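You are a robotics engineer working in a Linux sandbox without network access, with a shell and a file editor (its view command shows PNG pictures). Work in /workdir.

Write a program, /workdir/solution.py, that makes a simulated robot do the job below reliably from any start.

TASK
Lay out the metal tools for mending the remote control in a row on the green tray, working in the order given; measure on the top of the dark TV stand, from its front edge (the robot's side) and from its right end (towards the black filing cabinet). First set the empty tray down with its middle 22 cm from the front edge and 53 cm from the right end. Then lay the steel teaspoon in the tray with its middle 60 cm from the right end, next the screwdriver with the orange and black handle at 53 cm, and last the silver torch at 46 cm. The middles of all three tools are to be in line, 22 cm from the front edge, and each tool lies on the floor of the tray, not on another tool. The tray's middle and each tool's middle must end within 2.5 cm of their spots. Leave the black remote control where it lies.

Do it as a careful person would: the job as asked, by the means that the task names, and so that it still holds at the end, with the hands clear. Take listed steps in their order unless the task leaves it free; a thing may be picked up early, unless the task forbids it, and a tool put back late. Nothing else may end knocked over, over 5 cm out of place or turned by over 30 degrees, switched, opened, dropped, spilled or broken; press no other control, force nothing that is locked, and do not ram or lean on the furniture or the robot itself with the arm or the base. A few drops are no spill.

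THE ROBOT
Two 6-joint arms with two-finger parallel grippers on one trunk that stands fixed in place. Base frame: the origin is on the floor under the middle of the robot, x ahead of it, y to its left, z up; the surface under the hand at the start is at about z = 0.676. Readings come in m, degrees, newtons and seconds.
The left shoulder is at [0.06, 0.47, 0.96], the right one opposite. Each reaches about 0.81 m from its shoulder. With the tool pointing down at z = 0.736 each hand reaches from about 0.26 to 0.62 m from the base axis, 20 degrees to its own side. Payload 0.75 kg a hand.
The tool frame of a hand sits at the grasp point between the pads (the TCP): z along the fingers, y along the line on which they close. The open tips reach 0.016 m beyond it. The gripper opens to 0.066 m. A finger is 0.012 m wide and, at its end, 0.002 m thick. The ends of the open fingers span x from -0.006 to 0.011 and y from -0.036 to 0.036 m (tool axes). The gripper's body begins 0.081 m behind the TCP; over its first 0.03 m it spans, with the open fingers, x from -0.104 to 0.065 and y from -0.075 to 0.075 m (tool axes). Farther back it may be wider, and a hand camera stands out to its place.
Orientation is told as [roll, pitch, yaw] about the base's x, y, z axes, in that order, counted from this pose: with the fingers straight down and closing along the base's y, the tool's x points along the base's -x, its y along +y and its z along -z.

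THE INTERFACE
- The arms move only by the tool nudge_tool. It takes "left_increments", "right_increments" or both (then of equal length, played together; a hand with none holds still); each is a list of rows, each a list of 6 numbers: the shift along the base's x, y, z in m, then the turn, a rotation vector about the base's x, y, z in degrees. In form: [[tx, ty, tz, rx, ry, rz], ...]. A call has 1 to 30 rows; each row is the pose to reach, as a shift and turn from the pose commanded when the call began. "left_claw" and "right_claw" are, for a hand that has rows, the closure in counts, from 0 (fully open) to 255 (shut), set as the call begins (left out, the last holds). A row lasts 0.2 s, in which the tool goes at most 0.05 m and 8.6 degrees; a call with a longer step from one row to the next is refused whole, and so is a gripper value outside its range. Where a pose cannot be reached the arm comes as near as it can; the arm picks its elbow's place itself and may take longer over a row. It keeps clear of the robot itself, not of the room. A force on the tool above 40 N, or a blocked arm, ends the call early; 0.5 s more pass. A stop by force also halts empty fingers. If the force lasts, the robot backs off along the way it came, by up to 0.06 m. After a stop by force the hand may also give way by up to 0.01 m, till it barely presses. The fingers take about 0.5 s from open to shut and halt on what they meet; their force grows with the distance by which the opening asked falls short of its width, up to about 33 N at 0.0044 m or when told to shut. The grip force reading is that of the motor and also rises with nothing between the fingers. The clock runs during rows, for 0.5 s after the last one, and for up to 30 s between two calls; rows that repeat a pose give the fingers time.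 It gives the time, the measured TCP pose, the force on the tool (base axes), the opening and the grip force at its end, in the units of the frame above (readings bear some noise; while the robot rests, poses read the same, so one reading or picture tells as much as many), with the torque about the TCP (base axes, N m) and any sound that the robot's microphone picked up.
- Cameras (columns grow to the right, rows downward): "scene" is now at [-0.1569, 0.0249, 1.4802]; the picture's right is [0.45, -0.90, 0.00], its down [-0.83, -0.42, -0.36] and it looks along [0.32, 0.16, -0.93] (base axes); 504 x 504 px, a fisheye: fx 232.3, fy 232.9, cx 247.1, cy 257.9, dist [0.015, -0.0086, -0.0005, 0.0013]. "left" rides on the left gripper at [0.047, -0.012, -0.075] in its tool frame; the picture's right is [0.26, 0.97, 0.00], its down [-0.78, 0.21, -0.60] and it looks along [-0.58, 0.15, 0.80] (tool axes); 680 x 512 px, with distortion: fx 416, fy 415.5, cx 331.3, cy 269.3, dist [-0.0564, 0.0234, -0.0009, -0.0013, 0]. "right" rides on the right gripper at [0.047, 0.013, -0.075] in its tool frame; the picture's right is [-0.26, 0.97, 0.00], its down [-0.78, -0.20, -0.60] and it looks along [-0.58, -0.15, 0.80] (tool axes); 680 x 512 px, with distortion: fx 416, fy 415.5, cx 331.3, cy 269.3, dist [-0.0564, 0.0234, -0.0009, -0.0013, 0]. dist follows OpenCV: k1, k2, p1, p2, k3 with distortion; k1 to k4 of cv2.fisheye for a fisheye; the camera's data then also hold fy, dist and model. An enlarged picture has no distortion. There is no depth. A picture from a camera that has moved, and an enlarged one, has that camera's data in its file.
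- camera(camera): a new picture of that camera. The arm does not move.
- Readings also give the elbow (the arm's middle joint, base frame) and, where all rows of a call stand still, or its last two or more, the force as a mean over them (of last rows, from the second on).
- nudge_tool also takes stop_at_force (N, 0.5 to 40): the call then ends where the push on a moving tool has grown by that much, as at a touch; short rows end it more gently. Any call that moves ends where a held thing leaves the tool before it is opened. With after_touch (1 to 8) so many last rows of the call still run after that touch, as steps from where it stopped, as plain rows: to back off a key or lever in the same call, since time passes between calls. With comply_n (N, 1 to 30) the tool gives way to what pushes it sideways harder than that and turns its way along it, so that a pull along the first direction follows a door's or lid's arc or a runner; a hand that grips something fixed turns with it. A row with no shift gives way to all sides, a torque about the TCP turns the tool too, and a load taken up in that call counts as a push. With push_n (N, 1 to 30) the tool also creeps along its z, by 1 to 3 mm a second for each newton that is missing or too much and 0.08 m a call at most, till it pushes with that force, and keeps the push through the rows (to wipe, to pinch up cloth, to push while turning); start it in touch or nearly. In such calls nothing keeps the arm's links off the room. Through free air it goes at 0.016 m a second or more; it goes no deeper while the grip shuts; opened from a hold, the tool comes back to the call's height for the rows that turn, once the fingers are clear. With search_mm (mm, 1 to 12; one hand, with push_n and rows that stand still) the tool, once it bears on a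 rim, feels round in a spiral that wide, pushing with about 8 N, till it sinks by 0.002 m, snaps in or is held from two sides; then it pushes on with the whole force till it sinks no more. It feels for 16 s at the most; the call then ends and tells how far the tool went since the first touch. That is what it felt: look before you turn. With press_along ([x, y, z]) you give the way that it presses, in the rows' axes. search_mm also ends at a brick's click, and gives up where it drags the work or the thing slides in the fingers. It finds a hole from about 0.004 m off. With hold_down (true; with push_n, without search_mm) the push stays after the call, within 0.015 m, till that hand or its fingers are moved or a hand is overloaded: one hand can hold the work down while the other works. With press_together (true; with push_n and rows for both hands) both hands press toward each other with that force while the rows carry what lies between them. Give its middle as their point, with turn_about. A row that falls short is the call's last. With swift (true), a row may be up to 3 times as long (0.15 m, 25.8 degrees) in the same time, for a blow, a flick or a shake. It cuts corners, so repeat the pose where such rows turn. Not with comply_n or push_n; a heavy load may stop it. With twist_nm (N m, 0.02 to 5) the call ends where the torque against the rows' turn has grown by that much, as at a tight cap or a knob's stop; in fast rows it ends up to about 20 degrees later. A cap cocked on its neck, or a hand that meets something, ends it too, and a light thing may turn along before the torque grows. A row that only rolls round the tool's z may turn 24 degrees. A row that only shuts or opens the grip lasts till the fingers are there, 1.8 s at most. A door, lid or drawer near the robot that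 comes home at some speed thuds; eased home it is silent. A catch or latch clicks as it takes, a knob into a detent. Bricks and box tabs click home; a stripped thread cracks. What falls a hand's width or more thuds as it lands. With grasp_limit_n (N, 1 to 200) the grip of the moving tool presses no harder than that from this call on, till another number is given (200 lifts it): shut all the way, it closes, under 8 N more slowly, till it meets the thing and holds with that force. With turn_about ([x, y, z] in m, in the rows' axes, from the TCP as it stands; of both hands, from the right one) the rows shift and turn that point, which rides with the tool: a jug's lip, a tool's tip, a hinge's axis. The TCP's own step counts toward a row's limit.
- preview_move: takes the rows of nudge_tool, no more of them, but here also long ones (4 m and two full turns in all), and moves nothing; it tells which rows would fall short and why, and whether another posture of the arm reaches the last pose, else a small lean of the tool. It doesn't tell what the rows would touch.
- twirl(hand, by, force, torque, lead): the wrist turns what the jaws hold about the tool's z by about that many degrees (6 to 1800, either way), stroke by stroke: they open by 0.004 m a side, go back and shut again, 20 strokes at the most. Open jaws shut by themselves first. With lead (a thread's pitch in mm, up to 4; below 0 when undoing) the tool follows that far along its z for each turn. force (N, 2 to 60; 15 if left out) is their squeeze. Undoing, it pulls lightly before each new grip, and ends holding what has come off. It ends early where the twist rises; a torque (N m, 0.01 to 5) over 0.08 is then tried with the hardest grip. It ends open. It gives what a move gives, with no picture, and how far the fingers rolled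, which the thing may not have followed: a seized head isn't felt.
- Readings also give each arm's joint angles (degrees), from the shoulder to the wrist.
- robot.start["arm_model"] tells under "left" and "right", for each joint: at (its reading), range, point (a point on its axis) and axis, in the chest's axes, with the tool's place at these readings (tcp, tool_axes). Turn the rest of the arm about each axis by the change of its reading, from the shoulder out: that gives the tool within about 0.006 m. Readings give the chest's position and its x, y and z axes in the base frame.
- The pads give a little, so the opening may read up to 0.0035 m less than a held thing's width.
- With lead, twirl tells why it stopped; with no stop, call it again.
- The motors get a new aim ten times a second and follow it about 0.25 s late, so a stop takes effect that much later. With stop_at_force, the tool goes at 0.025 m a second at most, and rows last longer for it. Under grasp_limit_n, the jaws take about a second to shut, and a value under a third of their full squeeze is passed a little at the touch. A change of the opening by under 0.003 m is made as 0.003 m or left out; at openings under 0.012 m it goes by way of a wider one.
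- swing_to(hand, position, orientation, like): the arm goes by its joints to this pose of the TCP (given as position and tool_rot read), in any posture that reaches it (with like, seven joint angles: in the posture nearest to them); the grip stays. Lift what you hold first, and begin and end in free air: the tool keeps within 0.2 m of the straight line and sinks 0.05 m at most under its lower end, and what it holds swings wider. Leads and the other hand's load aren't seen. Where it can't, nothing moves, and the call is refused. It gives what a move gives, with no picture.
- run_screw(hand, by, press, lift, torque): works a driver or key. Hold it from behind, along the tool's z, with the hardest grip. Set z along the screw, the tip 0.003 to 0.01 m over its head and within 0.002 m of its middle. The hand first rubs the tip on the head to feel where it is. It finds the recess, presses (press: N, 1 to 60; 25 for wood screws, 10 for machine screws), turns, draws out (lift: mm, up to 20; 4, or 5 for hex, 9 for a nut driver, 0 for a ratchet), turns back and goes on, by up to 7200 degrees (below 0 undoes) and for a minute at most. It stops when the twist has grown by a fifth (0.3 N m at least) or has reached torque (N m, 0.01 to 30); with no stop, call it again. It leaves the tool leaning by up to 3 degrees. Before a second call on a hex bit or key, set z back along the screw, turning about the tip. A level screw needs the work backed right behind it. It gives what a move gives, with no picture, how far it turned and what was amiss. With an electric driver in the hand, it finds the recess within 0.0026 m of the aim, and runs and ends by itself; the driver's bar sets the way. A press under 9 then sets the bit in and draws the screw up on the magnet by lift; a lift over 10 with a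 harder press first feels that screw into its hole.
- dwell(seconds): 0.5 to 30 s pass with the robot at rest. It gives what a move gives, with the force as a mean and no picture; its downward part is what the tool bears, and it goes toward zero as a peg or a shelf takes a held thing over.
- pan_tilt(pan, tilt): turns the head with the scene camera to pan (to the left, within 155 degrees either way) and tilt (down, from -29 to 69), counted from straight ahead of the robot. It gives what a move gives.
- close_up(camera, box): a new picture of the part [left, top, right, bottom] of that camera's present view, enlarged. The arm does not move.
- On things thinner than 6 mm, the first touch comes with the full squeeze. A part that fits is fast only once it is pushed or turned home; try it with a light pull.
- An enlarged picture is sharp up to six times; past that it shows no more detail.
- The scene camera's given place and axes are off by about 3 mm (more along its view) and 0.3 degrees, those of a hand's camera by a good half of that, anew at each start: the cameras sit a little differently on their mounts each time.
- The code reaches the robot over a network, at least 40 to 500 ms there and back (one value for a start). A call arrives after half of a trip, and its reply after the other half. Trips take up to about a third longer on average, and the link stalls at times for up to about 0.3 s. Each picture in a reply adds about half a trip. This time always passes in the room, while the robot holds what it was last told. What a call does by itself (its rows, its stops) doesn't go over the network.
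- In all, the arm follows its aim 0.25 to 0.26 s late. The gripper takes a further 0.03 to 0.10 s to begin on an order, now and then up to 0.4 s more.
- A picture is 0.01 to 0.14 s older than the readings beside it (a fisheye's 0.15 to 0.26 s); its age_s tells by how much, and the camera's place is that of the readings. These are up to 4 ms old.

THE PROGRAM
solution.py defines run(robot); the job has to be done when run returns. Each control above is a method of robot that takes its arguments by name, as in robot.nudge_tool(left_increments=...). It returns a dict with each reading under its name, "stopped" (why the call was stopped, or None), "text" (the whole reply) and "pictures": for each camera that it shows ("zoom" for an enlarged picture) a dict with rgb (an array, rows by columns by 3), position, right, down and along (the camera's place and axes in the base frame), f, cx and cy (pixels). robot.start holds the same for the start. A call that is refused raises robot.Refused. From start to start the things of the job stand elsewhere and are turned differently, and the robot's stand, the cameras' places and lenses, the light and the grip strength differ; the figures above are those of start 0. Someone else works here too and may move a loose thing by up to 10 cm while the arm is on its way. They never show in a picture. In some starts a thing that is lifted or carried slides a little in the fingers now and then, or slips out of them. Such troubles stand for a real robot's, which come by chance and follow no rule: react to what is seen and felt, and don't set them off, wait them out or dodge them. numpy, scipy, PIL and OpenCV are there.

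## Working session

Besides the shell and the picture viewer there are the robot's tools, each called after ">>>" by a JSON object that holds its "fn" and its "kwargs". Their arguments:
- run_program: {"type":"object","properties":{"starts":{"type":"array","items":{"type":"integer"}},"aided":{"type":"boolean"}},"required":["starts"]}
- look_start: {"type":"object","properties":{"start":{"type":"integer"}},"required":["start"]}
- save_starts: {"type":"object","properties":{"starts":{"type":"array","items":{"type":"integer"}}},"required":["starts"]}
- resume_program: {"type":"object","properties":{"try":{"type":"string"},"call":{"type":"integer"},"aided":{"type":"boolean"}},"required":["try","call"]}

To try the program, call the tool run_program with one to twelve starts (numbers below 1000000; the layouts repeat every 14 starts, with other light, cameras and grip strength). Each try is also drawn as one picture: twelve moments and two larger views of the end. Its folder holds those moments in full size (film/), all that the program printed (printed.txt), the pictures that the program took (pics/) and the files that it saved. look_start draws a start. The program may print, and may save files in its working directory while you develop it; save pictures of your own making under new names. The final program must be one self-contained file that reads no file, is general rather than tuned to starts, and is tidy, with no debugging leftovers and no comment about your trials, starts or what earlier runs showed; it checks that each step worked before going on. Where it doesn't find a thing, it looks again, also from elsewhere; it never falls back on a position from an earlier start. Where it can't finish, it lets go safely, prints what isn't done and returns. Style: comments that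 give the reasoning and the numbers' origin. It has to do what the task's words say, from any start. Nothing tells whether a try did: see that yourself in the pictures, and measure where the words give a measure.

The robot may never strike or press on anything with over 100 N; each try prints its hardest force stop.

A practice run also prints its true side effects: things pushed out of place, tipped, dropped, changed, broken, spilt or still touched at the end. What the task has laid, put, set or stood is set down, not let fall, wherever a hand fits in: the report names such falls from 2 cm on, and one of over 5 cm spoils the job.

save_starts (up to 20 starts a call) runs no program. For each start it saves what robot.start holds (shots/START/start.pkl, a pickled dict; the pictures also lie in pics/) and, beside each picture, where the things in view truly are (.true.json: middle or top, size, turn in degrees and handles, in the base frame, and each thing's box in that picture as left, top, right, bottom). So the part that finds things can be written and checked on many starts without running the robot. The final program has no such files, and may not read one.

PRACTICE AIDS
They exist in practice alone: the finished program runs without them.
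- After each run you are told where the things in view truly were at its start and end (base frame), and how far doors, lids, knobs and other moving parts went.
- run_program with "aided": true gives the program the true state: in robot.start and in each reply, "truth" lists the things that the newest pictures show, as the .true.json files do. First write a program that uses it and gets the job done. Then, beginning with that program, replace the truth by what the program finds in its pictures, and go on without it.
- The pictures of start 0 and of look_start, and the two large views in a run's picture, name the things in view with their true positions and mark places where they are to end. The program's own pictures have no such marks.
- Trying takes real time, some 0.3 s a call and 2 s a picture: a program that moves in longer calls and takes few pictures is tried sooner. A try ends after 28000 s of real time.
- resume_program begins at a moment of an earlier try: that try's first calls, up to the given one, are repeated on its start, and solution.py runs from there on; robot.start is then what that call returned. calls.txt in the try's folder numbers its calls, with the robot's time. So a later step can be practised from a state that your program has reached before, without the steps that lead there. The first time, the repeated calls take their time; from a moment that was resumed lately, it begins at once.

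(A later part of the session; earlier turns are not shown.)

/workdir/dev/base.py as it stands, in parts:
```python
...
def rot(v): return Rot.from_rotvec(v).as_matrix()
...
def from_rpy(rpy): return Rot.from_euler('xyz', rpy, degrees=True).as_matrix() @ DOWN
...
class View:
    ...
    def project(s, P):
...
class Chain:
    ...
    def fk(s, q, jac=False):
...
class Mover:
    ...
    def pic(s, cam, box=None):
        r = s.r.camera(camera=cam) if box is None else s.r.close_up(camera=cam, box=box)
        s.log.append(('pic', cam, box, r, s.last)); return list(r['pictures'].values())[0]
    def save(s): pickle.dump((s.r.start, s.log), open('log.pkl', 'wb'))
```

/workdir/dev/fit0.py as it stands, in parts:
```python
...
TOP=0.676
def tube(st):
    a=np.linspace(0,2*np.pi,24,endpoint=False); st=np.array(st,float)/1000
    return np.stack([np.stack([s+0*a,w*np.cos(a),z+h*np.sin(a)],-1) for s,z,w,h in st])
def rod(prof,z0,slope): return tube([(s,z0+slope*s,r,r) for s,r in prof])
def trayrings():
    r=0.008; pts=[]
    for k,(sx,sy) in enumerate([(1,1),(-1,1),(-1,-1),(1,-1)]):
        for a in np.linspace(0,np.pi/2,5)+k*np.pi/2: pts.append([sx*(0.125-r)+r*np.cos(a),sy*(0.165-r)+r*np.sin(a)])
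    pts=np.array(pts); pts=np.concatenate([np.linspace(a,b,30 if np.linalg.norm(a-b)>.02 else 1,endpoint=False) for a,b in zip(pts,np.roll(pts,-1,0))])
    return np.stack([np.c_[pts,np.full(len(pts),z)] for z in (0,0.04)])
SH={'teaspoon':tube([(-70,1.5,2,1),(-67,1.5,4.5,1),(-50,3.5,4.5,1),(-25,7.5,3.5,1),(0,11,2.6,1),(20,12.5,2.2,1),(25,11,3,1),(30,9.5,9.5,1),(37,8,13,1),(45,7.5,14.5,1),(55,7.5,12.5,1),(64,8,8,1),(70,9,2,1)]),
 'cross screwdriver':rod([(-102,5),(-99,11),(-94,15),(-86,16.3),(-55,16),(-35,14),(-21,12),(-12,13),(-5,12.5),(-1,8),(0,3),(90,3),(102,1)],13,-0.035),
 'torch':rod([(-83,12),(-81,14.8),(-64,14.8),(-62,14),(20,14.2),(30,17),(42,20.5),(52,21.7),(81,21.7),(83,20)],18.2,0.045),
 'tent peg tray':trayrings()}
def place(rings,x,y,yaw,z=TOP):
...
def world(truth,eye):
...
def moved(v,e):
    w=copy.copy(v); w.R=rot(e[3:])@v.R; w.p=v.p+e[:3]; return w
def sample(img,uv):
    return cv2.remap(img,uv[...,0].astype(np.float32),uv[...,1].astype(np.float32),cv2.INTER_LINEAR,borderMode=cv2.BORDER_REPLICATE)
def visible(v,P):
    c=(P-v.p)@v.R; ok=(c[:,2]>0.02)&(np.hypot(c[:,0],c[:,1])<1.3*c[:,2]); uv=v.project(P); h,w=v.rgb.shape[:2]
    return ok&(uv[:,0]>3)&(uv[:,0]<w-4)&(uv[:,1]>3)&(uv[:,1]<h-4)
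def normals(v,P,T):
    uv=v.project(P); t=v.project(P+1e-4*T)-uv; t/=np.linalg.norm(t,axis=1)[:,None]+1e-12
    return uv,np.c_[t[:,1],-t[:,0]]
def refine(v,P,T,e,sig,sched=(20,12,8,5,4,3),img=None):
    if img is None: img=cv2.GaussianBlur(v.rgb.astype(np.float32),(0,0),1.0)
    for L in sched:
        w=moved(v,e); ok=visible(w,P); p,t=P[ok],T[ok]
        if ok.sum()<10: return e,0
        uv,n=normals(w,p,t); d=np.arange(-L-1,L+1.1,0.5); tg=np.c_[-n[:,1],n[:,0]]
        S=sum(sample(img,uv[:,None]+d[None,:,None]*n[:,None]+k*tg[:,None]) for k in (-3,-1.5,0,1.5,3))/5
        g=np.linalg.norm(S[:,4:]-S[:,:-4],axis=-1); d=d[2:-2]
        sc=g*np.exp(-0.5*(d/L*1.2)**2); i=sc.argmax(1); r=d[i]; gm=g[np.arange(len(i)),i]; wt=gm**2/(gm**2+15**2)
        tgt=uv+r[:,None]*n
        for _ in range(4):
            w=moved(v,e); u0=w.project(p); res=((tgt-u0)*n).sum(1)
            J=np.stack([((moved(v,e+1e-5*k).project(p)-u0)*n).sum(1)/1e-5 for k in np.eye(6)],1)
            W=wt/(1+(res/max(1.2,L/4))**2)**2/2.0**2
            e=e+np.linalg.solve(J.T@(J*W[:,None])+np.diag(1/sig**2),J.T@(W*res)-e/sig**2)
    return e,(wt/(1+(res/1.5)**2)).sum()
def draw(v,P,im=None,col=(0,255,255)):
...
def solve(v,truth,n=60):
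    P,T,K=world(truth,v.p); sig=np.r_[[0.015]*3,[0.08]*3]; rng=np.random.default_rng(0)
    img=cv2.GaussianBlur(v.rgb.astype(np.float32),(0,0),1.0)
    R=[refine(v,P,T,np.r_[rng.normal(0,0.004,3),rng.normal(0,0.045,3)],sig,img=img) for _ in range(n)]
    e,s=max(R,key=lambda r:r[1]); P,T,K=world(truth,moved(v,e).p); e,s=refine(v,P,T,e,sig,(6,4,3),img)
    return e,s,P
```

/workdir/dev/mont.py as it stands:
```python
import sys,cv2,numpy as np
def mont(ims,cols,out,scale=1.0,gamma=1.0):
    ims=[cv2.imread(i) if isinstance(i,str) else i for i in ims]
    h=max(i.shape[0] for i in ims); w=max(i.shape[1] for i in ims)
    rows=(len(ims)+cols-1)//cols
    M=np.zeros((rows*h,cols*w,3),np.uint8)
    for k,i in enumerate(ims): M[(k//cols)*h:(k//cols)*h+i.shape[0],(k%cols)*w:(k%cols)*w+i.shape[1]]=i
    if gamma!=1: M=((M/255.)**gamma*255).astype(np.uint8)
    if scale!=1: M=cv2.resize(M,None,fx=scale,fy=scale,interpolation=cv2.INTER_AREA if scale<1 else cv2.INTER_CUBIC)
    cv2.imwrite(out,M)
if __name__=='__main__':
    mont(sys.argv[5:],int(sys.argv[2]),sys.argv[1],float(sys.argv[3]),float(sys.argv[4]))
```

```bash
cd /workdir/dev; cat > t5.py <<'EOF'
from fit0 import *
import sys
out={}
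for run in sys.argv[1:]:
    st,log=pickle.load(open(f'../runs/{run}/log.pkl','rb')); D=[]
    for l in log:
        if l[0]!='pic' or l[1]=='scene': continue
        v=View(list(l[3]['pictures'].values())[0]); h=l[1]
        e,s,P=solve(v,st['truth'],25); D.append((h,l[4],v,e,s))
    pickle.dump((st,D),open(f'../tmp/fits_{run}.pkl','wb'))
EOF
(python3 t5.py 005_start1 005_start6 004_start9 & python3 t5.py 005_start7 005_start12; wait); cat > t6.py <<'EOF'
from fit0 import *
np.set_printoptions(linewidth=200,suppress=True,precision=2)
import sys
st,D=pickle.load(open(f'../tmp/fits_{sys.argv[1]}.pkl','rb'))
ch={h:Chain(st['arm_model'][h],np.array(st['chest position'])) for h in ('left','right')}
for h,r,v,e,s in D:
    c=ch[h]; q=np.radians(r[h+'_joint angles'])[c.keep]; p,R,J,_=c.fk(q,True)
    dt=e[:3]+np.cross(e[3:],p-v.p)
    print(h[0],np.degrees(q).round(0),'dtcp',(dt*1000).round(1),'rot',np.degrees(e[3:]).round(1),'dq',np.degrees(np.linalg.solve(J,np.r_[dt,e[3:]])).round(1),round(s))
EOF
python3 t6.py 005_start1;python3 t6.py 005_start7
```

```text
r [48. 14. 98.  0. 78. 48.] dtcp [6.6 3.8 0.6] rot [-2.7 -1.2 -2.4] dq [ 0.8  2.  -2.9 -2.2  2.1  4.1] 260
r [26. 26. 80.  3. 60. 24.] dtcp [11.8  4.7 -0.2] rot [-2.5  1.8 -2.6] dq [ 0.7  4.  -7.  -2.7  5.5  4.5] 88
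r [ 17.   8. 112.   1.  59. -73.] dtcp [7.5 2.3 1.7] rot [-1.9  0.7 -1.5] dq [ 0.9  1.8 -2.9 -1.9  2.3  3.4] 225
r [ 18.   7. 115.   1.  57. -72.] dtcp [7.3 2.3 1.6] rot [-1.8  0.6 -1.4] dq [ 0.8  1.7 -2.8 -1.8  2.2  3.3] 242
r [ 47.   9. 112.  -6.  63. -40.] dtcp [8.6 0.9 6.4] rot [-1.6 -0.3 -1.4] dq [-0.2  1.1 -2.9 -1.3  2.9  1.6] 177
r [ 30.  52.  37.  -2.  78. -16.] dtcp [ 6.2 -2.3 -2.7] rot [-1.5  0.7 -2.8] dq [ 0.   3.8 -7.  -1.5  4.5  2.7] 29
r [26. 24. 87. -8. 79. 28.] dtcp [9.6 4.  3.4] rot [-3.3  0.  -2.6] dq [ 1.   2.9 -5.  -2.2  4.1  3.9] 124
r [28. 23. 87. -8. 80. 30.] dtcp [8.9 4.1 1.7] rot [-3.3 -0.3 -2.6] dq [ 1.   2.8 -4.5 -2.4  3.5  4.1] 131
r [ 48.  21. 111.  -1.  52. -41.] dtcp [0.1 2.5 9.7] rot [ 2.1 -2.3 -2. ] dq [ 0.3 -2.6  1.7 -0.2 -2.2  2.5] 101
r [22. 54. 45.  1. 79. 66.] dtcp [ 3.6 -0.3 -7.3] rot [-3.6  0.4 -3. ] dq [ 1.   3.4 -5.2 -3.3  3.4  4.5] 100
r [ 25.  -3. 128. -19.  47.  38.] dtcp [8.1 3.4 2.1] rot [-1.9 -0.6 -2.2] dq [ 1.5  1.9 -2.4 -2.9  2.1  5. ] 94
r [ 22.  -6. 127. -18.  49.  32.] dtcp [8.1 4.5 1.6] rot [-2.  -0.5 -2.5] dq [ 1.9  2.1 -2.4 -3.3  1.9  5.9] 90
r [ 52.  10. 122. -17.  35. 155.] dtcp [4.6 2.1 3.6] rot [-0.5  0.3 -1.9] dq [-0.1  0.6 -1.9  0.2  2.2  1.2] 162
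r [ 25.  26.  94.   6.  47. -68.] dtcp [ 4.4  3.5 -2.4] rot [-1.2  0.6 -1.5] dq [ 0.7  1.6 -2.4 -2.   1.7  3.4] 173
r [ 31.   2. 119. -12.  55.  37.] dtcp [6.1 2.9 5.4] rot [-2.  -0.3 -2. ] dq [ 1.1  1.3 -2.7 -2.2  2.9  3.9] 145
r [ 33.  -1. 121. -12.  55.  40.] dtcp [5.7 3.1 6.5] rot [-1.8 -0.4 -2.2] dq [ 1.1  1.2 -2.7 -2.1  2.9  3.8] 158
r [ 55.   9. 117. -16.  48.  65.] dtcp [4.2 3.6 0.4] rot [-1.2 -1.4 -1.8] dq [ 0.9  1.2 -1.6 -2.6  1.4  4.1] 154
r [24. 44. 66.  7. 75. 66.] dtcp [ 2.3 -0.5 -4.6] rot [-3.4  0.2 -2.5] dq [ 0.9  1.6 -2.3 -2.9  1.7  4.6] 119
l [29. 37. 86. -7. 65. 78.] dtcp [-0.9 -4.3 -4.1] rot [-4.9 -2.1  6.9] dq [-1.3 -1.6  3.3  4.1 -5.5  4.1] 57
l [ 49.  50.  41.   4.  94. 138.] dtcp [-0.5 -9.6  7.1] rot [-6.2  1.9  5.7] dq [-1.4 -2.5  3.4  5.9 -4.7  3.9] 127
l [ 45.  46.  51.   8.  87. 174.] dtcp [  4.6 -11.5   8.5] rot [-5.6  2.   5.9] dq [-1.5 -0.3 -0.6  5.7 -2.1  3.5] 110
l [ 43.  37.  68.   8.  79. 172.] dtcp [  2.  -14.4  -0.2] rot [-4.9  2.2  6. ] dq [-1.1  0.7 -0.7  5.6 -2.1  3.2] 90
l [ 43.  37.  68.   9.  78. 174.] dtcp [  4.6 -13.7   6.6] rot [-4.8  1.8  6. ] dq [-1.2  0.3 -1.4  5.2 -1.4  3.4] 91
l [44. 38. 72.  6. 78. 87.] dtcp [ -3.  -10.8   6.6] rot [-5.2  0.4  6.9] dq [-0.8 -2.3  2.7  5.1 -4.2  3.9] 106
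l [ 48.  29.  80.  15.  77. 174.] dtcp [-16.5  -5.9 -13.3] rot [-0.2 -2.4  5.6] dq [ 2.3 -2.6  6.6 -0.3 -7.7  6.4] 35
l [ 48.  29.  79.  15.  78. 174.] dtcp [  4.1 -15.9   6.5] rot [-3.7  2.6  6.4] dq [-1.1  0.9 -2.1  5.1 -0.8  3.7] 44
l [ 58.  39.  85. -12.  64. 106.] dtcp [-2.6  1.  -5.2] rot [-6.3  0.5  6.3] dq [-1.7 -2.4  4.8  4.2 -7.   3.6] 95
l [ 41.   6. 119.  12.  54. 164.] dtcp [  4.8 -10.4  11.9] rot [-3.5  1.1  7.3] dq [-1.  -0.9 -1.1  3.9 -0.2  4.1] 44
l [ 48.  18.  99.   7.  60. 173.] dtcp [ 3.2 -6.9  8.8] rot [-3.   2.4  5.9] dq [-1.3 -0.1 -1.4  4.   0.6  2.9] 51
l [ 49.  19.  99.   7.  59. 173.] dtcp [ 3.3 -0.9  9.6] rot [-1.1  2.2  5.3] dq [-1.2 -0.3 -1.5  2.3  2.1  3.2] 47
l [ 56.  40.  82. -19.  69. 108.] dtcp [-11.7  47.4   0.1] rot [-6.1  1.2  6.1] dq [ -4.1  -9.8  17.4   3.6 -11.4   3.6] 76
l [ 41.  20.  92.  13.  72. 167.] dtcp [ 6.9 -8.3  5.8] rot [-2.4  2.1  6. ] dq [-1.3  0.8 -2.   3.6  0.4  3.4] 49
l [ 46.  17. 102.   8.  81. 130.] dtcp [-2.9 -9.5  8.7] rot [-1.6  0.3  7. ] dq [-0.6 -1.2 -0.2  3.6 -0.3  5. ] 38
l [ 48.  18.  94.   9.  88. 132.] dtcp [-4.3 -8.6  8.6] rot [-1.5  0.4  6.4] dq [-0.4 -1.  -0.2  3.2 -0.3  5.2] 41
l [ 36.  13. 113.  14.  51. 174.] dtcp [  8.9 -12.4   7.4] rot [-3.9  1.4  7.5] dq [-1.1  0.4 -1.6  4.7 -0.6  3.6] 70
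l [ 32. -10. 124.  -1.  80. 138.] dtcp [-2.2 -2.5 -0.1] rot [ 0.8 -0.9  5.1] dq [ 0.5 -0.3  0.2  0.3 -0.2  5.7] 10
r [ 65.  30. 101. -28.  47.  38.] dtcp [-0.6  2.8  2.5] rot [0.3 0.5 1.2] dq [-0.1 -0.3 -0.3  1.  -0.2 -2. ] 165
r [38. 46. 61. -2. 69. 84.] dtcp [3.2 2.4 1.2] rot [ 0.1 -0.1  0.7] dq [-0.   0.8 -1.7  0.1  0.8 -0.8] 124
r [ 38.  38.  78.  -5.  70. -50.] dtcp [3.2 1.7 2.1] rot [1.9 1.2 2. ] dq [-0.8  0.2 -0.9  2.   0.2 -3.8] 106
r [ 34.  37.  76.  -5.  72. -54.] dtcp [4.2 2.5 0.2] rot [1.7 1.3 1.8] dq [-0.8  0.8 -1.7  2.1  0.6 -3.5] 144
r [56. 36. 76.  1. 82. 56.] dtcp [1.6 5.  1.2] rot [0.9 0.2 0.9] dq [-0.   0.4 -1.2  0.4  0.1 -1.1] 236
r [ 50.  54.  40. -16.  78. -38.] dtcp [-0.9  1.8  0.5] rot [0.6 0.8 1.5] dq [-0.2 -0.2  0.1  1.3 -0.3 -1.8] 129
r [ 45.  37.  64.  -6.  90. -45.] dtcp [2.1 3.3 3.6] rot [0.9 1.2 1.4] dq [-0.4  0.7 -2.1  1.1  1.3 -2.1] 183
r [ 45.  36.  64.  -6.  91. -44.] dtcp [2.9 3.  3.7] rot [0.9 1.3 1.4] dq [-0.5  0.9 -2.4  1.2  1.5 -2.3] 199
r [ 65.  25.  98. -21.  47.  78.] dtcp [-1.2  3.3  4.1] rot [0.4 0.2 1.1] dq [ 0.  -0.4 -0.3  0.9 -0.  -1.6] 142
r [ 47.  39.  84. -10.  55.  97.] dtcp [3.2 2.3 0.3] rot [ 0.  -0.1  0.7] dq [-0.1  0.5 -1.1  0.1  0.4 -0.9] 122
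r [ 32.  30.  93.  -6.  71. 124.] dtcp [1.5 3.  5.1] rot [ 0.5 -0.   1.2] dq [ 0.2 -0.3 -0.7  0.2  0.6 -1.2] 38
r [ 32.  28.  95.  -6.  71. 125.] dtcp [-0.6 -1.4  2.9] rot [ 0.6 -0.   1. ] dq [-0.2 -0.8  0.6  0.2 -0.3 -1.4] 32
r [ 51.  18. 109.   2.  48.  95.] dtcp [3.6 5.8 6.7] rot [0.4 0.3 0.4] dq [-0.1  0.2 -1.9  0.6  1.6 -0.8] 169
r [37. 28. 94. -2. 40. 38.] dtcp [1.6 3.4 6.7] rot [0.3 0.4 0.7] dq [-0.1 -0.1 -1.4  1.1  1.6 -1.5] 92
r [ 30.  29. 100.   2.  41.  29.] dtcp [1.4 3.8 9.4] rot [0.2 0.8 0.7] dq [-0.  -0.4 -1.7  1.   2.7 -1.3] 88
r [ 31.  28. 103.   2.  39.  30.] dtcp [0.8 3.8 8.5] rot [0.2 0.5 0.8] dq [ 0.1 -0.5 -1.2  0.7  2.  -1.1] 93
r [ 64.  36.  69. -10.  82. 110.] dtcp [3.2 4.8 4.2] rot [0.5 0.7 0.7] dq [-0.4  0.8 -2.3  0.7  1.1 -1.5] 242
r [47. 58. 35. -2. 96. 47.] dtcp [-1.1  4.   2.1] rot [ 0.9 -0.1  1.1] dq [ 0.2 -0.3  0.1  0.4 -0.6 -0.9] 121
l [ 48.  17.  99. -19.  63. -33.] dtcp [ 4.2 -3.7  0.7] rot [ 2.  -1.9 -2. ] dq [ 1.1  0.9 -0.9 -3.   0.3  0.3] 226
l [49. 31. 77. -4. 54. 51.] dtcp [ 2.  -5.8 -0.7] rot [ 1.6 -1.5 -1.8] dq [ 0.9  1.3 -2.  -2.1  1.  -0.4] 103
l [ 50.  38.  84. -20.  56.  60.] dtcp [ 3.8 -5.4 -0.1] rot [ 1.6 -1.7 -2.3] dq [ 0.9  1.  -1.4 -2.7  0.5 -0.1] 69
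l [ 51.  38.  82. -19.  59.  61.] dtcp [ 1.9 -9.   2.7] rot [ 1.7 -1.5 -2.2] dq [ 1.3  1.2 -2.4 -2.2  1.6 -0.2] 74
l [46. 30. 88. 10. 63. 86.] dtcp [ 3.3 -4.6 -1.8] rot [ 2.2 -1.2 -1.9] dq [ 1.1  1.6 -2.7 -2.9  1.7  0.8] 92
l [ 62.  39.  64.  -8.  68. -25.] dtcp [-0.  -3.5 -0.1] rot [ 1.4 -2.5 -1.2] dq [ 1.2  0.7 -1.  -3.1  0.4  0.6] 230
l [ 47.  39.  83. -14.  59.  54.] dtcp [ 4.7 -2.7 -1.5] rot [ 1.8 -1.9 -2.5] dq [ 0.9  0.9 -1.  -3.1  0.2  0.1] 60
l [ 47.  41.  74. -13.  67.  52.] dtcp [ 4.6 -3.1 -2.2] rot [ 2.1 -1.9 -1.7] dq [ 0.9  1.3 -1.6 -3.   0.6  0.3] 71
l [ 40.  -1. 130.   0.  33. -50.] dtcp [ 0.2 -0.9 -0. ] rot [ 2.  -1.1 -2.7] dq [ 1.1  0.3 -0.5 -3.   0.7  0.3] 346
l [  46.   10.  106.    0.   49. -175.] dtcp [10.  -0.6  0.3] rot [ 1.7 -0.6 -1.9] dq [-0.5  1.6 -2.5 -1.2  1.7 -1.9] 136
l [  48.   12.  101.    0.   53. -175.] dtcp [11.7 -1.4  0.1] rot [ 1.8 -0.5 -1.8] dq [-0.6  2.1 -3.1 -1.2  2.1 -2. ] 153
l [  49.   13.   99.   -0.   54. -174.] dtcp [11.9 -2.3 -0.1] rot [ 1.9 -0.5 -1.8] dq [-0.5  2.2 -3.4 -1.2  2.2 -2. ] 158
l [  56.    8.  109.  -22.   29. -153.] dtcp [ 5.5 -7.7  3.5] rot [ 1.3 -1.2 -2.3] dq [-0.   1.3 -2.5  0.7  1.  -3.8] 213
l [  46.   12.  104.   -3.   28. -175.] dtcp [ 4.8 -7.6 -0.9] rot [ 1.8 -0.9 -2.3] dq [ 0.4  1.7 -2.6 -0.7  1.5 -2.1] 196
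l [  46.   17.   85.   -9.   48. -175.] dtcp [ 8.6 -5.9 -1.2] rot [ 1.9 -1.1 -1.2] dq [ 0.3  2.2 -3.1 -1.5  1.4 -1. ] 235
l [  44.   18.   87.   -9.   45. -176.] dtcp [ 4.2 -5.5  0.1] rot [ 1.9 -1.7 -1.4] dq [ 0.8  1.3 -1.8 -2.6  0.6 -0.1] 195
l [  63.   16.  105.  -35.   39. -139.] dtcp [ 4.3 -7.7  6.2] rot [ 0.6 -1.7 -2.3] dq [ 0.2  0.5 -1.6 -1.1  0.2 -1.9] 162
l [ 48.   8. 102. -19.  74. -78.] dtcp [ 8.2 -2.   4.2] rot [ 2.1 -2.  -1.7] dq [ 0.8  1.  -1.6 -3.   0.8 -0.2] 227
```

```bash
cd /workdir/dev; cat > t7.py <<'EOF'
from fit0 import *
from mont import mont
import sys
# crops of each tool in well-registered hand pictures
best={n:[] for n in ('teaspoon','cross screwdriver','torch')}
for run in ('005_start1','005_start6','005_start7','005_start12','004_start9'):
    st,D=pickle.load(open(f'../tmp/fits_{run}.pkl','rb'))
    for h,r,v,e,s in D:
        if s<140: continue
        w=moved(v,e); P,T,K=world(st['truth'],w.p)
        for n in best:
            p=P[K==n]
            if len(p) and visible(w,p).all():
                uv=w.project(p); best[n].append((np.ptp(uv,axis=0).max(),w,p))
ims=[]
for n in best:
    for size,w,p in sorted(best[n],key=lambda b:-b[0])[:6]:
        uv=w.project(p); c=(uv.max(0)+uv.min(0))/2; k=300/(size+20)
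        M=np.array([[k,0,160-k*c[0]],[0,k,160-k*c[1]]]); im=cv2.warpAffine(w.rgb[...,::-1].copy(),M,(320,320),flags=cv2.INTER_CUBIC)
        im=((im/255.)**0.75*255).astype(np.uint8)
        for u in uv@M[:,:2].T+M[:,2]: cv2.circle(im,(int(u[0]*8),int(u[1]*8)),6,(0,255,255),-1,cv2.LINE_AA,3)
        ims.append(im)
mont(ims,6,'../tmp/a.png')
EOF
python3 t7.py
```

```text
(no output)
```

View /workdir/tmp/a.png

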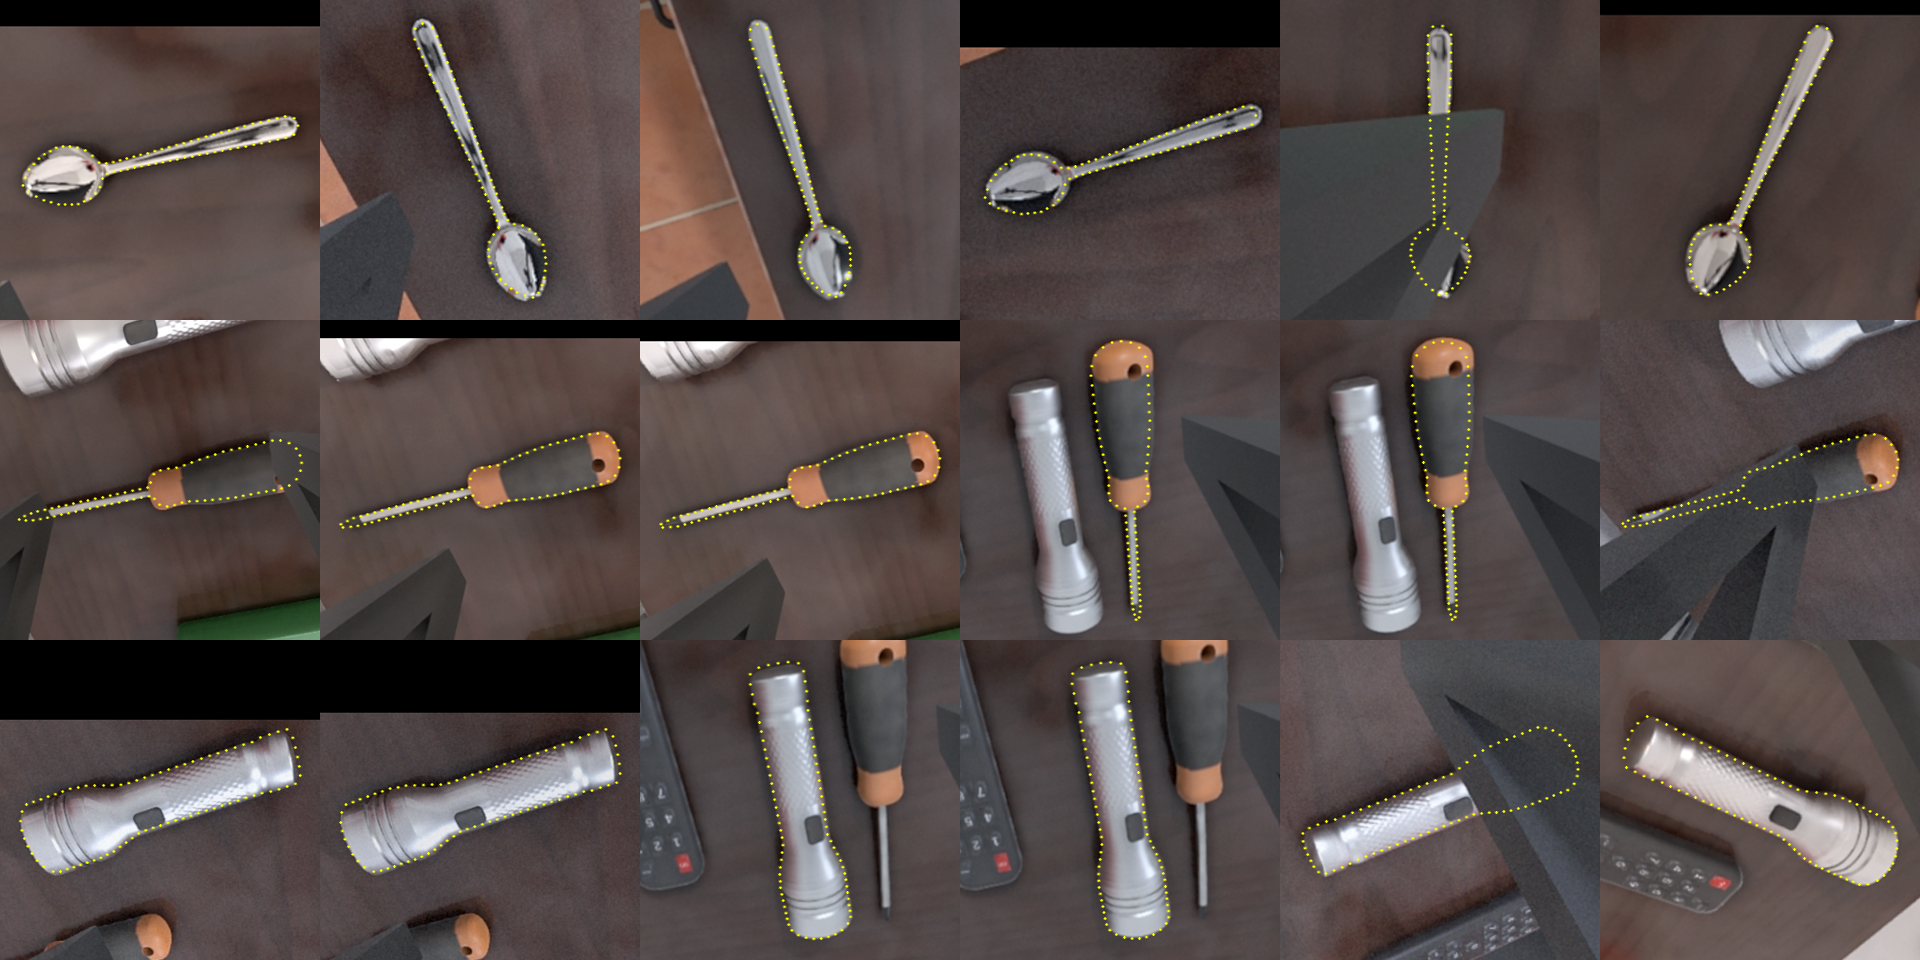

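```bash
cd /workdir/dev; cat > t8.py <<'EOF'
from fit0 import *
import fit0
np.set_printoptions(linewidth=200,suppress=True,precision=1)
views=[]
for run in ('005_start1','005_start6','005_start7','005_start12','004_start9'):
    st,D=pickle.load(open(f'../tmp/fits_{run}.pkl','rb'))
    for h,r,v,e,s in D:
        if s>=110: views.append([st['truth'],v,e,cv2.GaussianBlur(v.rgb.astype(np.float32),(0,0),0.8)])
prof={'teaspoon':np.array([(-70,1.5,2,1),(-67,1.5,4.5,1),(-50,3.5,4.5,1),(-25,7.5,3.5,1),(0,11,2.6,1),(20,12.5,2.2,1),(25,11,3,1),(30,9.5,9.5,1),(37,8,13,1),(45,7.5,14.5,1),(55,7.5,12.5,1),(64,8,8,1),(70,9,2,1)],float),
 'cross screwdriver':np.array([(s,13-.035*s,r,r) for s,r in [(-102,5),(-99,11),(-94,15),(-86,16.3),(-55,16),(-35,14),(-21,12),(-12,13),(-5,12.5),(-1,8),(0,3),(90,3),(102,1)]],float),
 'torch':np.array([(s,18.2+.045*s,r,r) for s,r in [(-83,12),(-81,14.8),(-64,14.8),(-62,14),(20,14.2),(30,17),(42,20.5),(52,21.7),(81,21.7),(83,20)]],float)}
sig=np.r_[[0.015]*3,[0.08]*3]
for it in range(4):
    rows={n:[] for n in list(prof)+['tent peg tray']}
    for V in views:
        truth,v,e,img=V; w=moved(v,e); P,T,K=world(truth,w.p); e,s=refine(v,P,T,e,sig,(4,3),img); V[2]=e; w=moved(v,e)
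        ok=visible(w,P); P,T,K=P[ok],T[ok],K[ok]; uv,n=normals(w,P,T); d=np.arange(-8,8.1,0.25)
        S=sample(img,uv[:,None]+d[None,:,None]*n[:,None]); g=np.linalg.norm(S[:,6:]-S[:,:-6],axis=-1); d=d[3:-3]
        i=(g*np.exp(-0.5*(d/5)**2)).argmax(1); r=d[i]; gm=g[np.arange(len(i)),i]
        N=np.cross(T,P-w.p); N/=np.linalg.norm(N,axis=1)[:,None]
        k=((w.project(P+1e-4*N)-uv)*n).sum(1)/0.1  # px per mm
        for t in truth:
            if t['name'] not in rows: continue
            m=(K==t['name'])&(gm>12); R=rot([0,0,np.radians(t['yaw'])])
            L=(P[m]-[*t['centre'][:2],TOP])@R*1000; Nl=N[m]@R
            if not m.any(): continue
            Ta=T[m]@R; out=np.c_[-Ta[:,1],Ta[:,0]]
            rows[t['name']].append(np.c_[L,Nl,r[m]/k[m],abs(k[m])])
    for n in rows:
        A=np.vstack(rows[n]); L,N,r,k=A[:,:3],A[:,3:6].copy(),A[:,6].copy(),A[:,7]
        if n=='tent peg tray':
            sg=np.sign((N[:,:2]*L[:,:2]).sum(1)); sgn=np.sign(np.median(sg)); N*=sgn; r*=sgn
            top=L[:,2]>20; X=np.c_[abs(N[:,0])*top,abs(N[:,1])*top,N[:,2]*top,abs(N[:,0])*~top,abs(N[:,1])*~top,N[:,2]*~top,N[:,0],N[:,1]]; x=np.zeros(8)
            for _ in range(10):
                W=k**2/(1+((r-X@x)*k/1.5)**2)**2; x=np.linalg.solve(X.T@(X*W[:,None])+np.eye(8),X.T@(W*r))
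            print('tray',x); continue
        sgn=np.sign(np.median(N[:,1]*L[:,1])); N*=sgn; r*=sgn
        p=prof[n]; B=np.stack([np.interp(L[:,0],p[:,0],np.eye(len(p))[j]) for j in range(len(p))],1); m=len(p)
        if n=='teaspoon': X=np.c_[B*N[:,:1],B*abs(N[:,1:2]),B*N[:,2:],N[:,1]]; pr=np.r_[[8]*m,[2]*m,[2]*m,1]
        else: X=np.c_[B*N[:,:1],B*np.hypot(N[:,1],N[:,2])[:,None],N[:,2],N[:,2]*L[:,0]/100,N[:,1],N[:,1]*L[:,0]/100]; pr=np.r_[[8]*m,[2]*m,1,1,1,1]
        x=np.zeros(X.shape[1])
        for _ in range(10):
            W=k**2/(1+((r-X@x)*k/2)**2)**2; x=np.linalg.solve(X.T@(X*W[:,None])+np.diag(pr),X.T@(W*r))
        p[:,0]+=x[:m]; p[:,2]+=x[m:2*m]; p[:,0]=np.sort(p[:,0])
        if n=='teaspoon': p[:,1]+=x[2*m:3*m]
        else: p[:,3]=p[:,2]; p[:,1]+=x[-4]+x[-3]*p[:,0]/100
        SH[n]=tube(p); print(n,x[-4:],len(r))
for n in prof: print(n); print(prof[n].T)
EOF
python3 t8.py
```

```text
teaspoon [ 1.1  1.9  1.2 -0.1] 2259
cross screwdriver [-0.5 -1.4 -0.  -0.7] 3046
torch [0.5 0.1 0.1 0.3] 2889
tray [ 0.   0.  -0.  -0.1  0.   0.2 -0.1  0. ]
teaspoon [ 1.2  2.3  0.9 -0.1] 2258
cross screwdriver [-0.2 -0.3  0.1 -0.5] 3082
torch [0.3 0.1 0.  0.4] 2914
tray [-0.   0.  -0.  -0.1  0.   0.4 -0.1  0. ]
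teaspoon [ 1.3  0.8  0.1 -0.1] 2248
cross screwdriver [-0.2 -0.1  0.  -0.5] 3060
torch [0.1 0.  0.  0.5] 2911
tray [-0.   0.  -0.  -0.1  0.   0.5 -0.1  0. ]
teaspoon [ 0.5  0.3  0.4 -0.1] 2237
cross screwdriver [-0.1 -0.1 -0.  -0.4] 3041
torch [ 0.   0.  -0.   0.5] 2918
tray [-0.   0.  -0.  -0.1 -0.   0.3 -0.1  0. ]
teaspoon
[[-69.9 -66.7 -50.  -25.    0.1  19.5  25.   29.6  37.1  45.   55.   63.9  67.8]
 [  5.8   4.4   2.5   7.2  11.3  13.9  13.6  12.   11.2  11.2  11.5  13.3  11.5]
 [  2.3   4.6   4.5   3.7   2.4   2.2   3.9  10.1  13.7  14.9  13.1   8.2  -0.2]
 [  1.    1.    1.    1.    1.    1.    1.    1.    1.    1.    1.    1.    1. ]]
cross screwdriver
[[-102.3  -99.7  -94.5  -85.6  -54.   -35.6  -21.   -11.7   -4.9   -1.     0.8   89.4  101.7]
 [  17.5   17.3   17.1   16.6   15.    13.9   13.2   12.7   12.3   12.1   12.     7.2    6.6]
 [   7.    13.2   16.7   16.7   16.7   15.1   12.4   13.5   13.2    9.8    2.2    2.4   -5.7]
 [   7.    13.2   16.7   16.7   16.7   15.1   12.4   13.5   13.2    9.8    2.2    2.4   -5.7]]
torch
[[-80.5 -80.1 -63.8 -61.7  21.5  29.6  42.5  52.   79.   80.4]
 [ 15.2  15.3  16.1  16.2  20.1  20.6  21.2  21.7  23.   23.1]
 [ 13.8  14.9  14.   14.4  14.8  16.7  21.7  21.3  21.7  20.4]
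 [ 13.8  14.9  14.   14.4  14.8  16.7  21.7  21.3  21.7  20.4]]
```

```bash
cd /workdir/dev; python3 - <<'EOF'
import re
s=open('fit0.py').read()
a=s.index("SH={"); b=s.index(" 'tent peg tray':trayrings()")
s=s[:a]+"""SH={'teaspoon':tube([(-70,2,2.3,1),(-67,2,4.6,1),(-50,3,4.5,1),(-25,7.2,3.7,1),(0,11.3,2.4,1),(20,13.5,2.2,1),(25,13,3.9,1),(30,12,10,1),(37,11.2,13.5,1),(45,11.2,14.7,1),(55,11.4,13,1),(64,12,8,1),(69,12,2,1)]),
 'cross screwdriver':rod([(-102,7),(-99.5,13),(-94.5,16.5),(-54,16.7),(-36,15),(-21,12.4),(-12,13.5),(-5,13.2),(-1,9.8),(0.5,2.5),(89,2.5)],12,-0.053),
 'torch':rod([(-80.5,13.8),(-80,14.6),(21,14.6),(30,16.7),(43,21.6),(79,21.6),(80.5,20.4)],19.1,0.048),
"""+s[b:]
s=s.replace("    return e,(wt/(1+(res/1.5)**2)).sum()","    refine.H=J.T@(J*W[:,None]); refine.g=J.T@(W*res)+refine.H@e\n    return e,(wt/(1+(res/1.5)**2)).sum()")
open('fit0.py','w').write(s)
EOF
cat > t9.py <<'EOF'
from fit0 import *
from scipy.optimize import minimize
np.set_printoptions(linewidth=200,suppress=True,precision=2)
def sk(v): return np.array([[0,-v[2],v[1]],[v[2],0,-v[0]],[-v[1],v[0],0]])
sets=[]
for run in ('005_start1','005_start6','005_start7','005_start12','004_start9'):
    st,D=pickle.load(open(f'../tmp/fits_{run}.pkl','rb'))
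    for hand in ('left','right'):
        c=Chain(st['arm_model'][hand],np.array(st['chest position'])); S=[]
        for h,r,v,e,s in D:
            if h!=hand or s<85: continue
            P,T,K=world(st['truth'],moved(v,e).p); e,s=refine(v,P,T,e,np.r_[[0.03]*3,[0.15]*3],(6,4,3,3))
            C=np.linalg.inv(refine.H+np.diag(np.r_[[1/.05**2]*3,[1/.3**2]*3]))*2
            q=np.radians(r[h+'_joint angles'])[c.keep]; p,R,J,Pj=c.fk(q,True)
            A=np.eye(6); A[:3,3:]=-sk(p-v.p)
            S.append((q,p,R,J,Pj,A@e,A@C@A.T))
        if len(S)>3: sets.append((run,hand,S))
pickle.dump(sets,open('../tmp/sets.pkl','wb'))
print([(r,h,len(S)) for r,h,S in sets])
EOF
python3 t9.py
cat > t10.py <<'EOF'
from base import *
from scipy.optimize import minimize
np.set_printoptions(linewidth=200,suppress=True,precision=2)
def sk(v): return np.array([[0,-v[2],v[1]],[v[2],0,-v[0]],[-v[1],v[0],0]])
sets=pickle.load(open('../tmp/sets.pkl','rb'))
Z=np.zeros((3,3));I=np.eye(3); d=np.pi/180; mm=1e-3
def basis(q,p,R,J,P):
    B={}
    for i in range(6): B[f'off{i+1}']=J[:,i:i+1]*d
    B['worldT']=np.vstack([I,Z])*mm; B['worldR']=np.vstack([Z,I])*d
    B['toolT']=np.vstack([R,Z])*mm; B['toolR']=np.vstack([Z,R])*d
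    B['baseR']=np.vstack([-sk(p-P[1]),I])*d
    for i in range(6): B[f'gain{i+1}']=J[:,i:i+1]*d*(q[i]-[.7,.5,1.5,0,1.1,.7][i])
    B['len']=np.vstack([np.stack([(P[2]-P[1])/.3,(P[4]-P[2])/.3],1),np.zeros((3,2))])*mm
    for i in (1,2,3,4):
        ms=[((P[2]+P[1])/2,.8),((P[4]+P[2])/2,.9),((P[4]+p)/2,.8)][{1:0,2:1,3:2,4:2}[i]:]
        tq=sum(J[3:,i]@np.cross(c-P[i],[0,0,-9.8*m]) for c,m in ms)
        B[f'grav{i+1}']=J[:,i:i+1]*tq*d
    return B
names=list(basis(*sets[0][2][0][:5]))
data=[]
for run,h,S in sets:
    Bs=[basis(*s[:5]) for s in S]; Ks=[]
    for n in names:
        F=np.vstack([b[n] for b in Bs]); Ks.append(F@F.T)
    m=len(S); N=np.zeros((6*m,6*m))
    for i,s in enumerate(S): N[6*i:6*i+6,6*i:6*i+6]=s[6]
    Ks.append(np.diag(np.tile([1,1,1,0,0,0],m))*mm**2); Ks.append(np.diag(np.tile([0,0,0,1,1,1],m))*d**2)
    data.append((np.array(Ks),N,np.concatenate([s[5] for s in S])))
names+=['noiseT','noiseR']
keep=[np.ones(len(y)//6,bool) for _,_,y in data]
def nll(x):
    f=0;g=np.zeros(len(x))
    for (Ks,N,y),k in zip(data,keep):
        k=np.repeat(k,6); Ks=Ks[:,k][:,:,k]; K=np.tensordot(np.exp(2*x),Ks,1)+N[k][:,k]; Ki=np.linalg.inv(K); a=Ki@y[k]
        f+=.5*y[k]@a+.5*np.linalg.slogdet(K)[1]; g+=np.exp(2*x)*np.einsum('kij,ij->k',Ks,Ki-np.outer(a,a))
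    return f,g
x=np.zeros(len(names))
for it in range(4):
    x=minimize(nll,np.maximum(x,-2),jac=True,method='L-BFGS-B',bounds=[(-5,4)]*len(x)).x
    print({n:round(float(np.exp(v)),2) for n,v in zip(names,x)})
    E=[]
    for (Ks,N,y),k in zip(data,keep):
        K=np.tensordot(np.exp(2*x),Ks,1)+N; new=k.copy()
        for i in range(len(k)):
            o=k.copy(); o[i]=False; o=np.repeat(o,6); s=slice(6*i,6*i+6); G=np.linalg.solve(K[o][:,o],K[o][:,s]).T
            r=y[s]-G@y[o]; C=K[s,s]-G@K[o][:,s]; chi=r@np.linalg.solve(C,r); new[i]=chi<25
            if new[i]: E.append(r/np.r_[[mm]*3,[d]*3])
        k[:]=new
    print('kept',sum(k.sum() for k in keep),sum(len(k) for k in keep),'loo rms',np.sqrt((np.array(E)**2).mean(0)))
EOF
python3 t10.py
```

```text
[('005_start1', 'left', 6), ('005_start1', 'right', 17), ('005_start6', 'left', 15), ('005_start6', 'right', 10), ('005_start7', 'left', 14), ('005_start7', 'right', 16), ('005_start12', 'left', 11), ('005_start12', 'right', 16), ('004_start9', 'left', 4), ('004_start9', 'right', 7)]
{'off1': 0.84, 'off2': 0.03, 'off3': 0.02, 'off4': 3.11, 'off5': 1.2, 'off6': 2.45, 'worldT': 5.59, 'worldR': 0.34, 'toolT': 2.18, 'toolR': 0.31, 'baseR': 0.56, 'gain1': 0.02, 'gain2': 0.01, 'gain3': 0.01, 'gain4': 0.02, 'gain5': 0.01, 'gain6': 0.12, 'len': 1.71, 'grav2': 0.05, 'grav3': 0.01, 'grav4': 0.14, 'grav5': 0.04, 'noiseT': 2.12, 'noiseR': 0.33}
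kept 111 116 loo rms [3.08 2.44 2.37 0.34 0.6  0.27]
{'off1': 0.86, 'off2': 0.01, 'off3': 0.19, 'off4': 3.04, 'off5': 1.16, 'off6': 2.8, 'worldT': 6.2, 'worldR': 0.55, 'toolT': 1.71, 'toolR': 0.2, 'baseR': 0.55, 'gain1': 0.21, 'gain2': 0.01, 'gain3': 0.01, 'gain4': 0.13, 'gain5': 0.01, 'gain6': 0.12, 'len': 0.01, 'grav2': 0.07, 'grav3': 0.01, 'grav4': 0.01, 'grav5': 0.01, 'noiseT': 0.82, 'noiseR': 0.01}
kept 106 116 loo rms [2.84 1.58 2.15 0.29 0.58 0.24]
{'off1': 0.61, 'off2': 0.01, 'off3': 0.32, 'off4': 2.88, 'off5': 1.2, 'off6': 2.51, 'worldT': 5.45, 'worldR': 0.51, 'toolT': 1.65, 'toolR': 0.16, 'baseR': 0.67, 'gain1': 0.08, 'gain2': 0.01, 'gain3': 0.01, 'gain4': 0.16, 'gain5': 0.07, 'gain6': 0.1, 'len': 0.24, 'grav2': 0.06, 'grav3': 0.03, 'grav4': 0.07, 'grav5': 0.01, 'noiseT': 0.16, 'noiseR': 0.01}
kept 103 116 loo rms [2.15 1.45 2.19 0.29 0.47 0.23]
{'off1': 0.71, 'off2': 0.01, 'off3': 0.33, 'off4': 2.98, 'off5': 1.24, 'off6': 2.52, 'worldT': 5.21, 'worldR': 0.43, 'toolT': 1.72, 'toolR': 0.18, 'baseR': 0.57, 'gain1': 0.08, 'gain2': 0.01, 'gain3': 0.01, 'gain4': 0.26, 'gain5': 0.01, 'gain6': 0.09, 'len': 0.44, 'grav2': 0.05, 'grav3': 0.04, 'grav4': 0.01, 'grav5': 0.09, 'noiseT': 0.01, 'noiseR': 0.01}
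kept 102 116 loo rms [2.22 1.5  2.2  0.29 0.46 0.23]
```

```bash
cd /workdir/dev; cat > e3.py <<'EOF'
def run(robot):
    m = Mover(robot); truth = robot.start['truth']
    T = {t['name']: t for t in truth}
    robot.pan_tilt(pan=0, tilt=50)
    for h, y in (('left', .35), ('right', -.35)):
        r = robot.swing_to(hand=h, position=[0.35, y, 1.05], orientation=[0,0,0]); print(r['t'], r[h+'_position'], r[h+'_tool_rot'], r['stopped'])
        m.cmd[h] = (np.array([0.35, y, 1.05]), from_rpy([0,0,0]))
    err = {}
    def cal(h):
        v = View(m.pic(h)); tr = m.log[-1][3]['truth']
        full = {**T, **{t['name']: t for t in tr}}
        e, s, P = solve(v, list(full.values()), 30)
        err[h] = (e[:3] + np.cross(e[3:], np.array(m.last[h+'_position']) - v.p), e[3:]); print('cal', s, err[h][0]*1000, np.degrees(e[3:]))
    def go(h, p, rpy, **kw):
        m.go(h, np.array(p) - err[h][0], rot(-err[h][1]) @ from_rpy(rpy), **kw)
    def tell(n, cam=None):
        v = m.pic('scene', [190,200,330,320])
        print('   TRUTH', [{k: t[k] for k in ('centre','yaw','tilt','foot_top_z')} for t in m.log[-1][3]['truth'] if t['name'] == n])
        if cam: m.pic(cam)
    c = np.array(T['tent peg tray']['centre']); g = np.array(T['tv stand top']['top']) + [-.005, .021, 0]
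    w = c + [-0.124, 0, 0]
    m.go('left', w + [0,0,.15], from_rpy([0,0,-90]), hold=1); cal('left')
    go('left', w + [0,0,.06], [0,0,-90], hold=1, claw=120); m.pic('left')
    go('left', w + [0,0,.0], [0,0,-90], hold=1, step=.015)
    go('left', w + [0,0,.0], [0,0,-90], hold=3, claw=255); tell('tent peg tray', 'left')
    go('left', w + [0,0,.03], [0,0,-90], hold=1, step=.01); tell('tent peg tray')
    go('left', w + [0,0,.07], [0,0,-90], hold=1, step=.01); tell('tent peg tray', 'left')
    w = np.r_[g[0]-.124, g[1], w[2]]
    go('left', w + [0,0,.07], [0,0,-90], hold=1, step=.02); tell('tent peg tray')
    go('left', w + [0,0,.0], [0,0,-90], hold=1, step=.01); tell('tent peg tray')
    go('left', w + [0,0,.0], [0,0,-90], hold=3, claw=120)
    go('left', w + [0,0,.15], [0,0,-90], hold=1); tell('tent peg tray')
    m.go('left', [0.35,.35,1.05], from_rpy([0,0,0]))
    for n, yaw, dz, claw in (('teaspoon', -90, .014, 140), ('cross screwdriver', 0, .018, 40), ('torch', 0, .018, 40)):
        p = np.array(T[n]['handles'][0]); p[2] = TOP + dz - .004
        m.go('right', p + [0,0,.2], from_rpy([0,0,yaw]), hold=1, claw=0); cal('right')
        go('right', p + [0,0,.06], [0,0,yaw], hold=1, claw=claw); m.pic('right')
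        go('right', p, [0,0,yaw], hold=1, step=.015); tell(n, 'right')
        go('right', p, [0,0,yaw], hold=3, claw=255); tell(n)
        go('right', p + [0,0,.1], [0,0,yaw], hold=1, step=.02); tell(n, 'right')
        go('right', p, [0,0,yaw], hold=1, step=.015); tell(n)
        go('right', p, [0,0,yaw], hold=3, claw=claw)
        go('right', p + [0,0,.15], [0,0,yaw], hold=1); tell(n)
    m.save()
EOF
(cat base.py; grep -v "from base" fit0.py; cat e3.py) > ../solution.py
```

```text
(no output)
```

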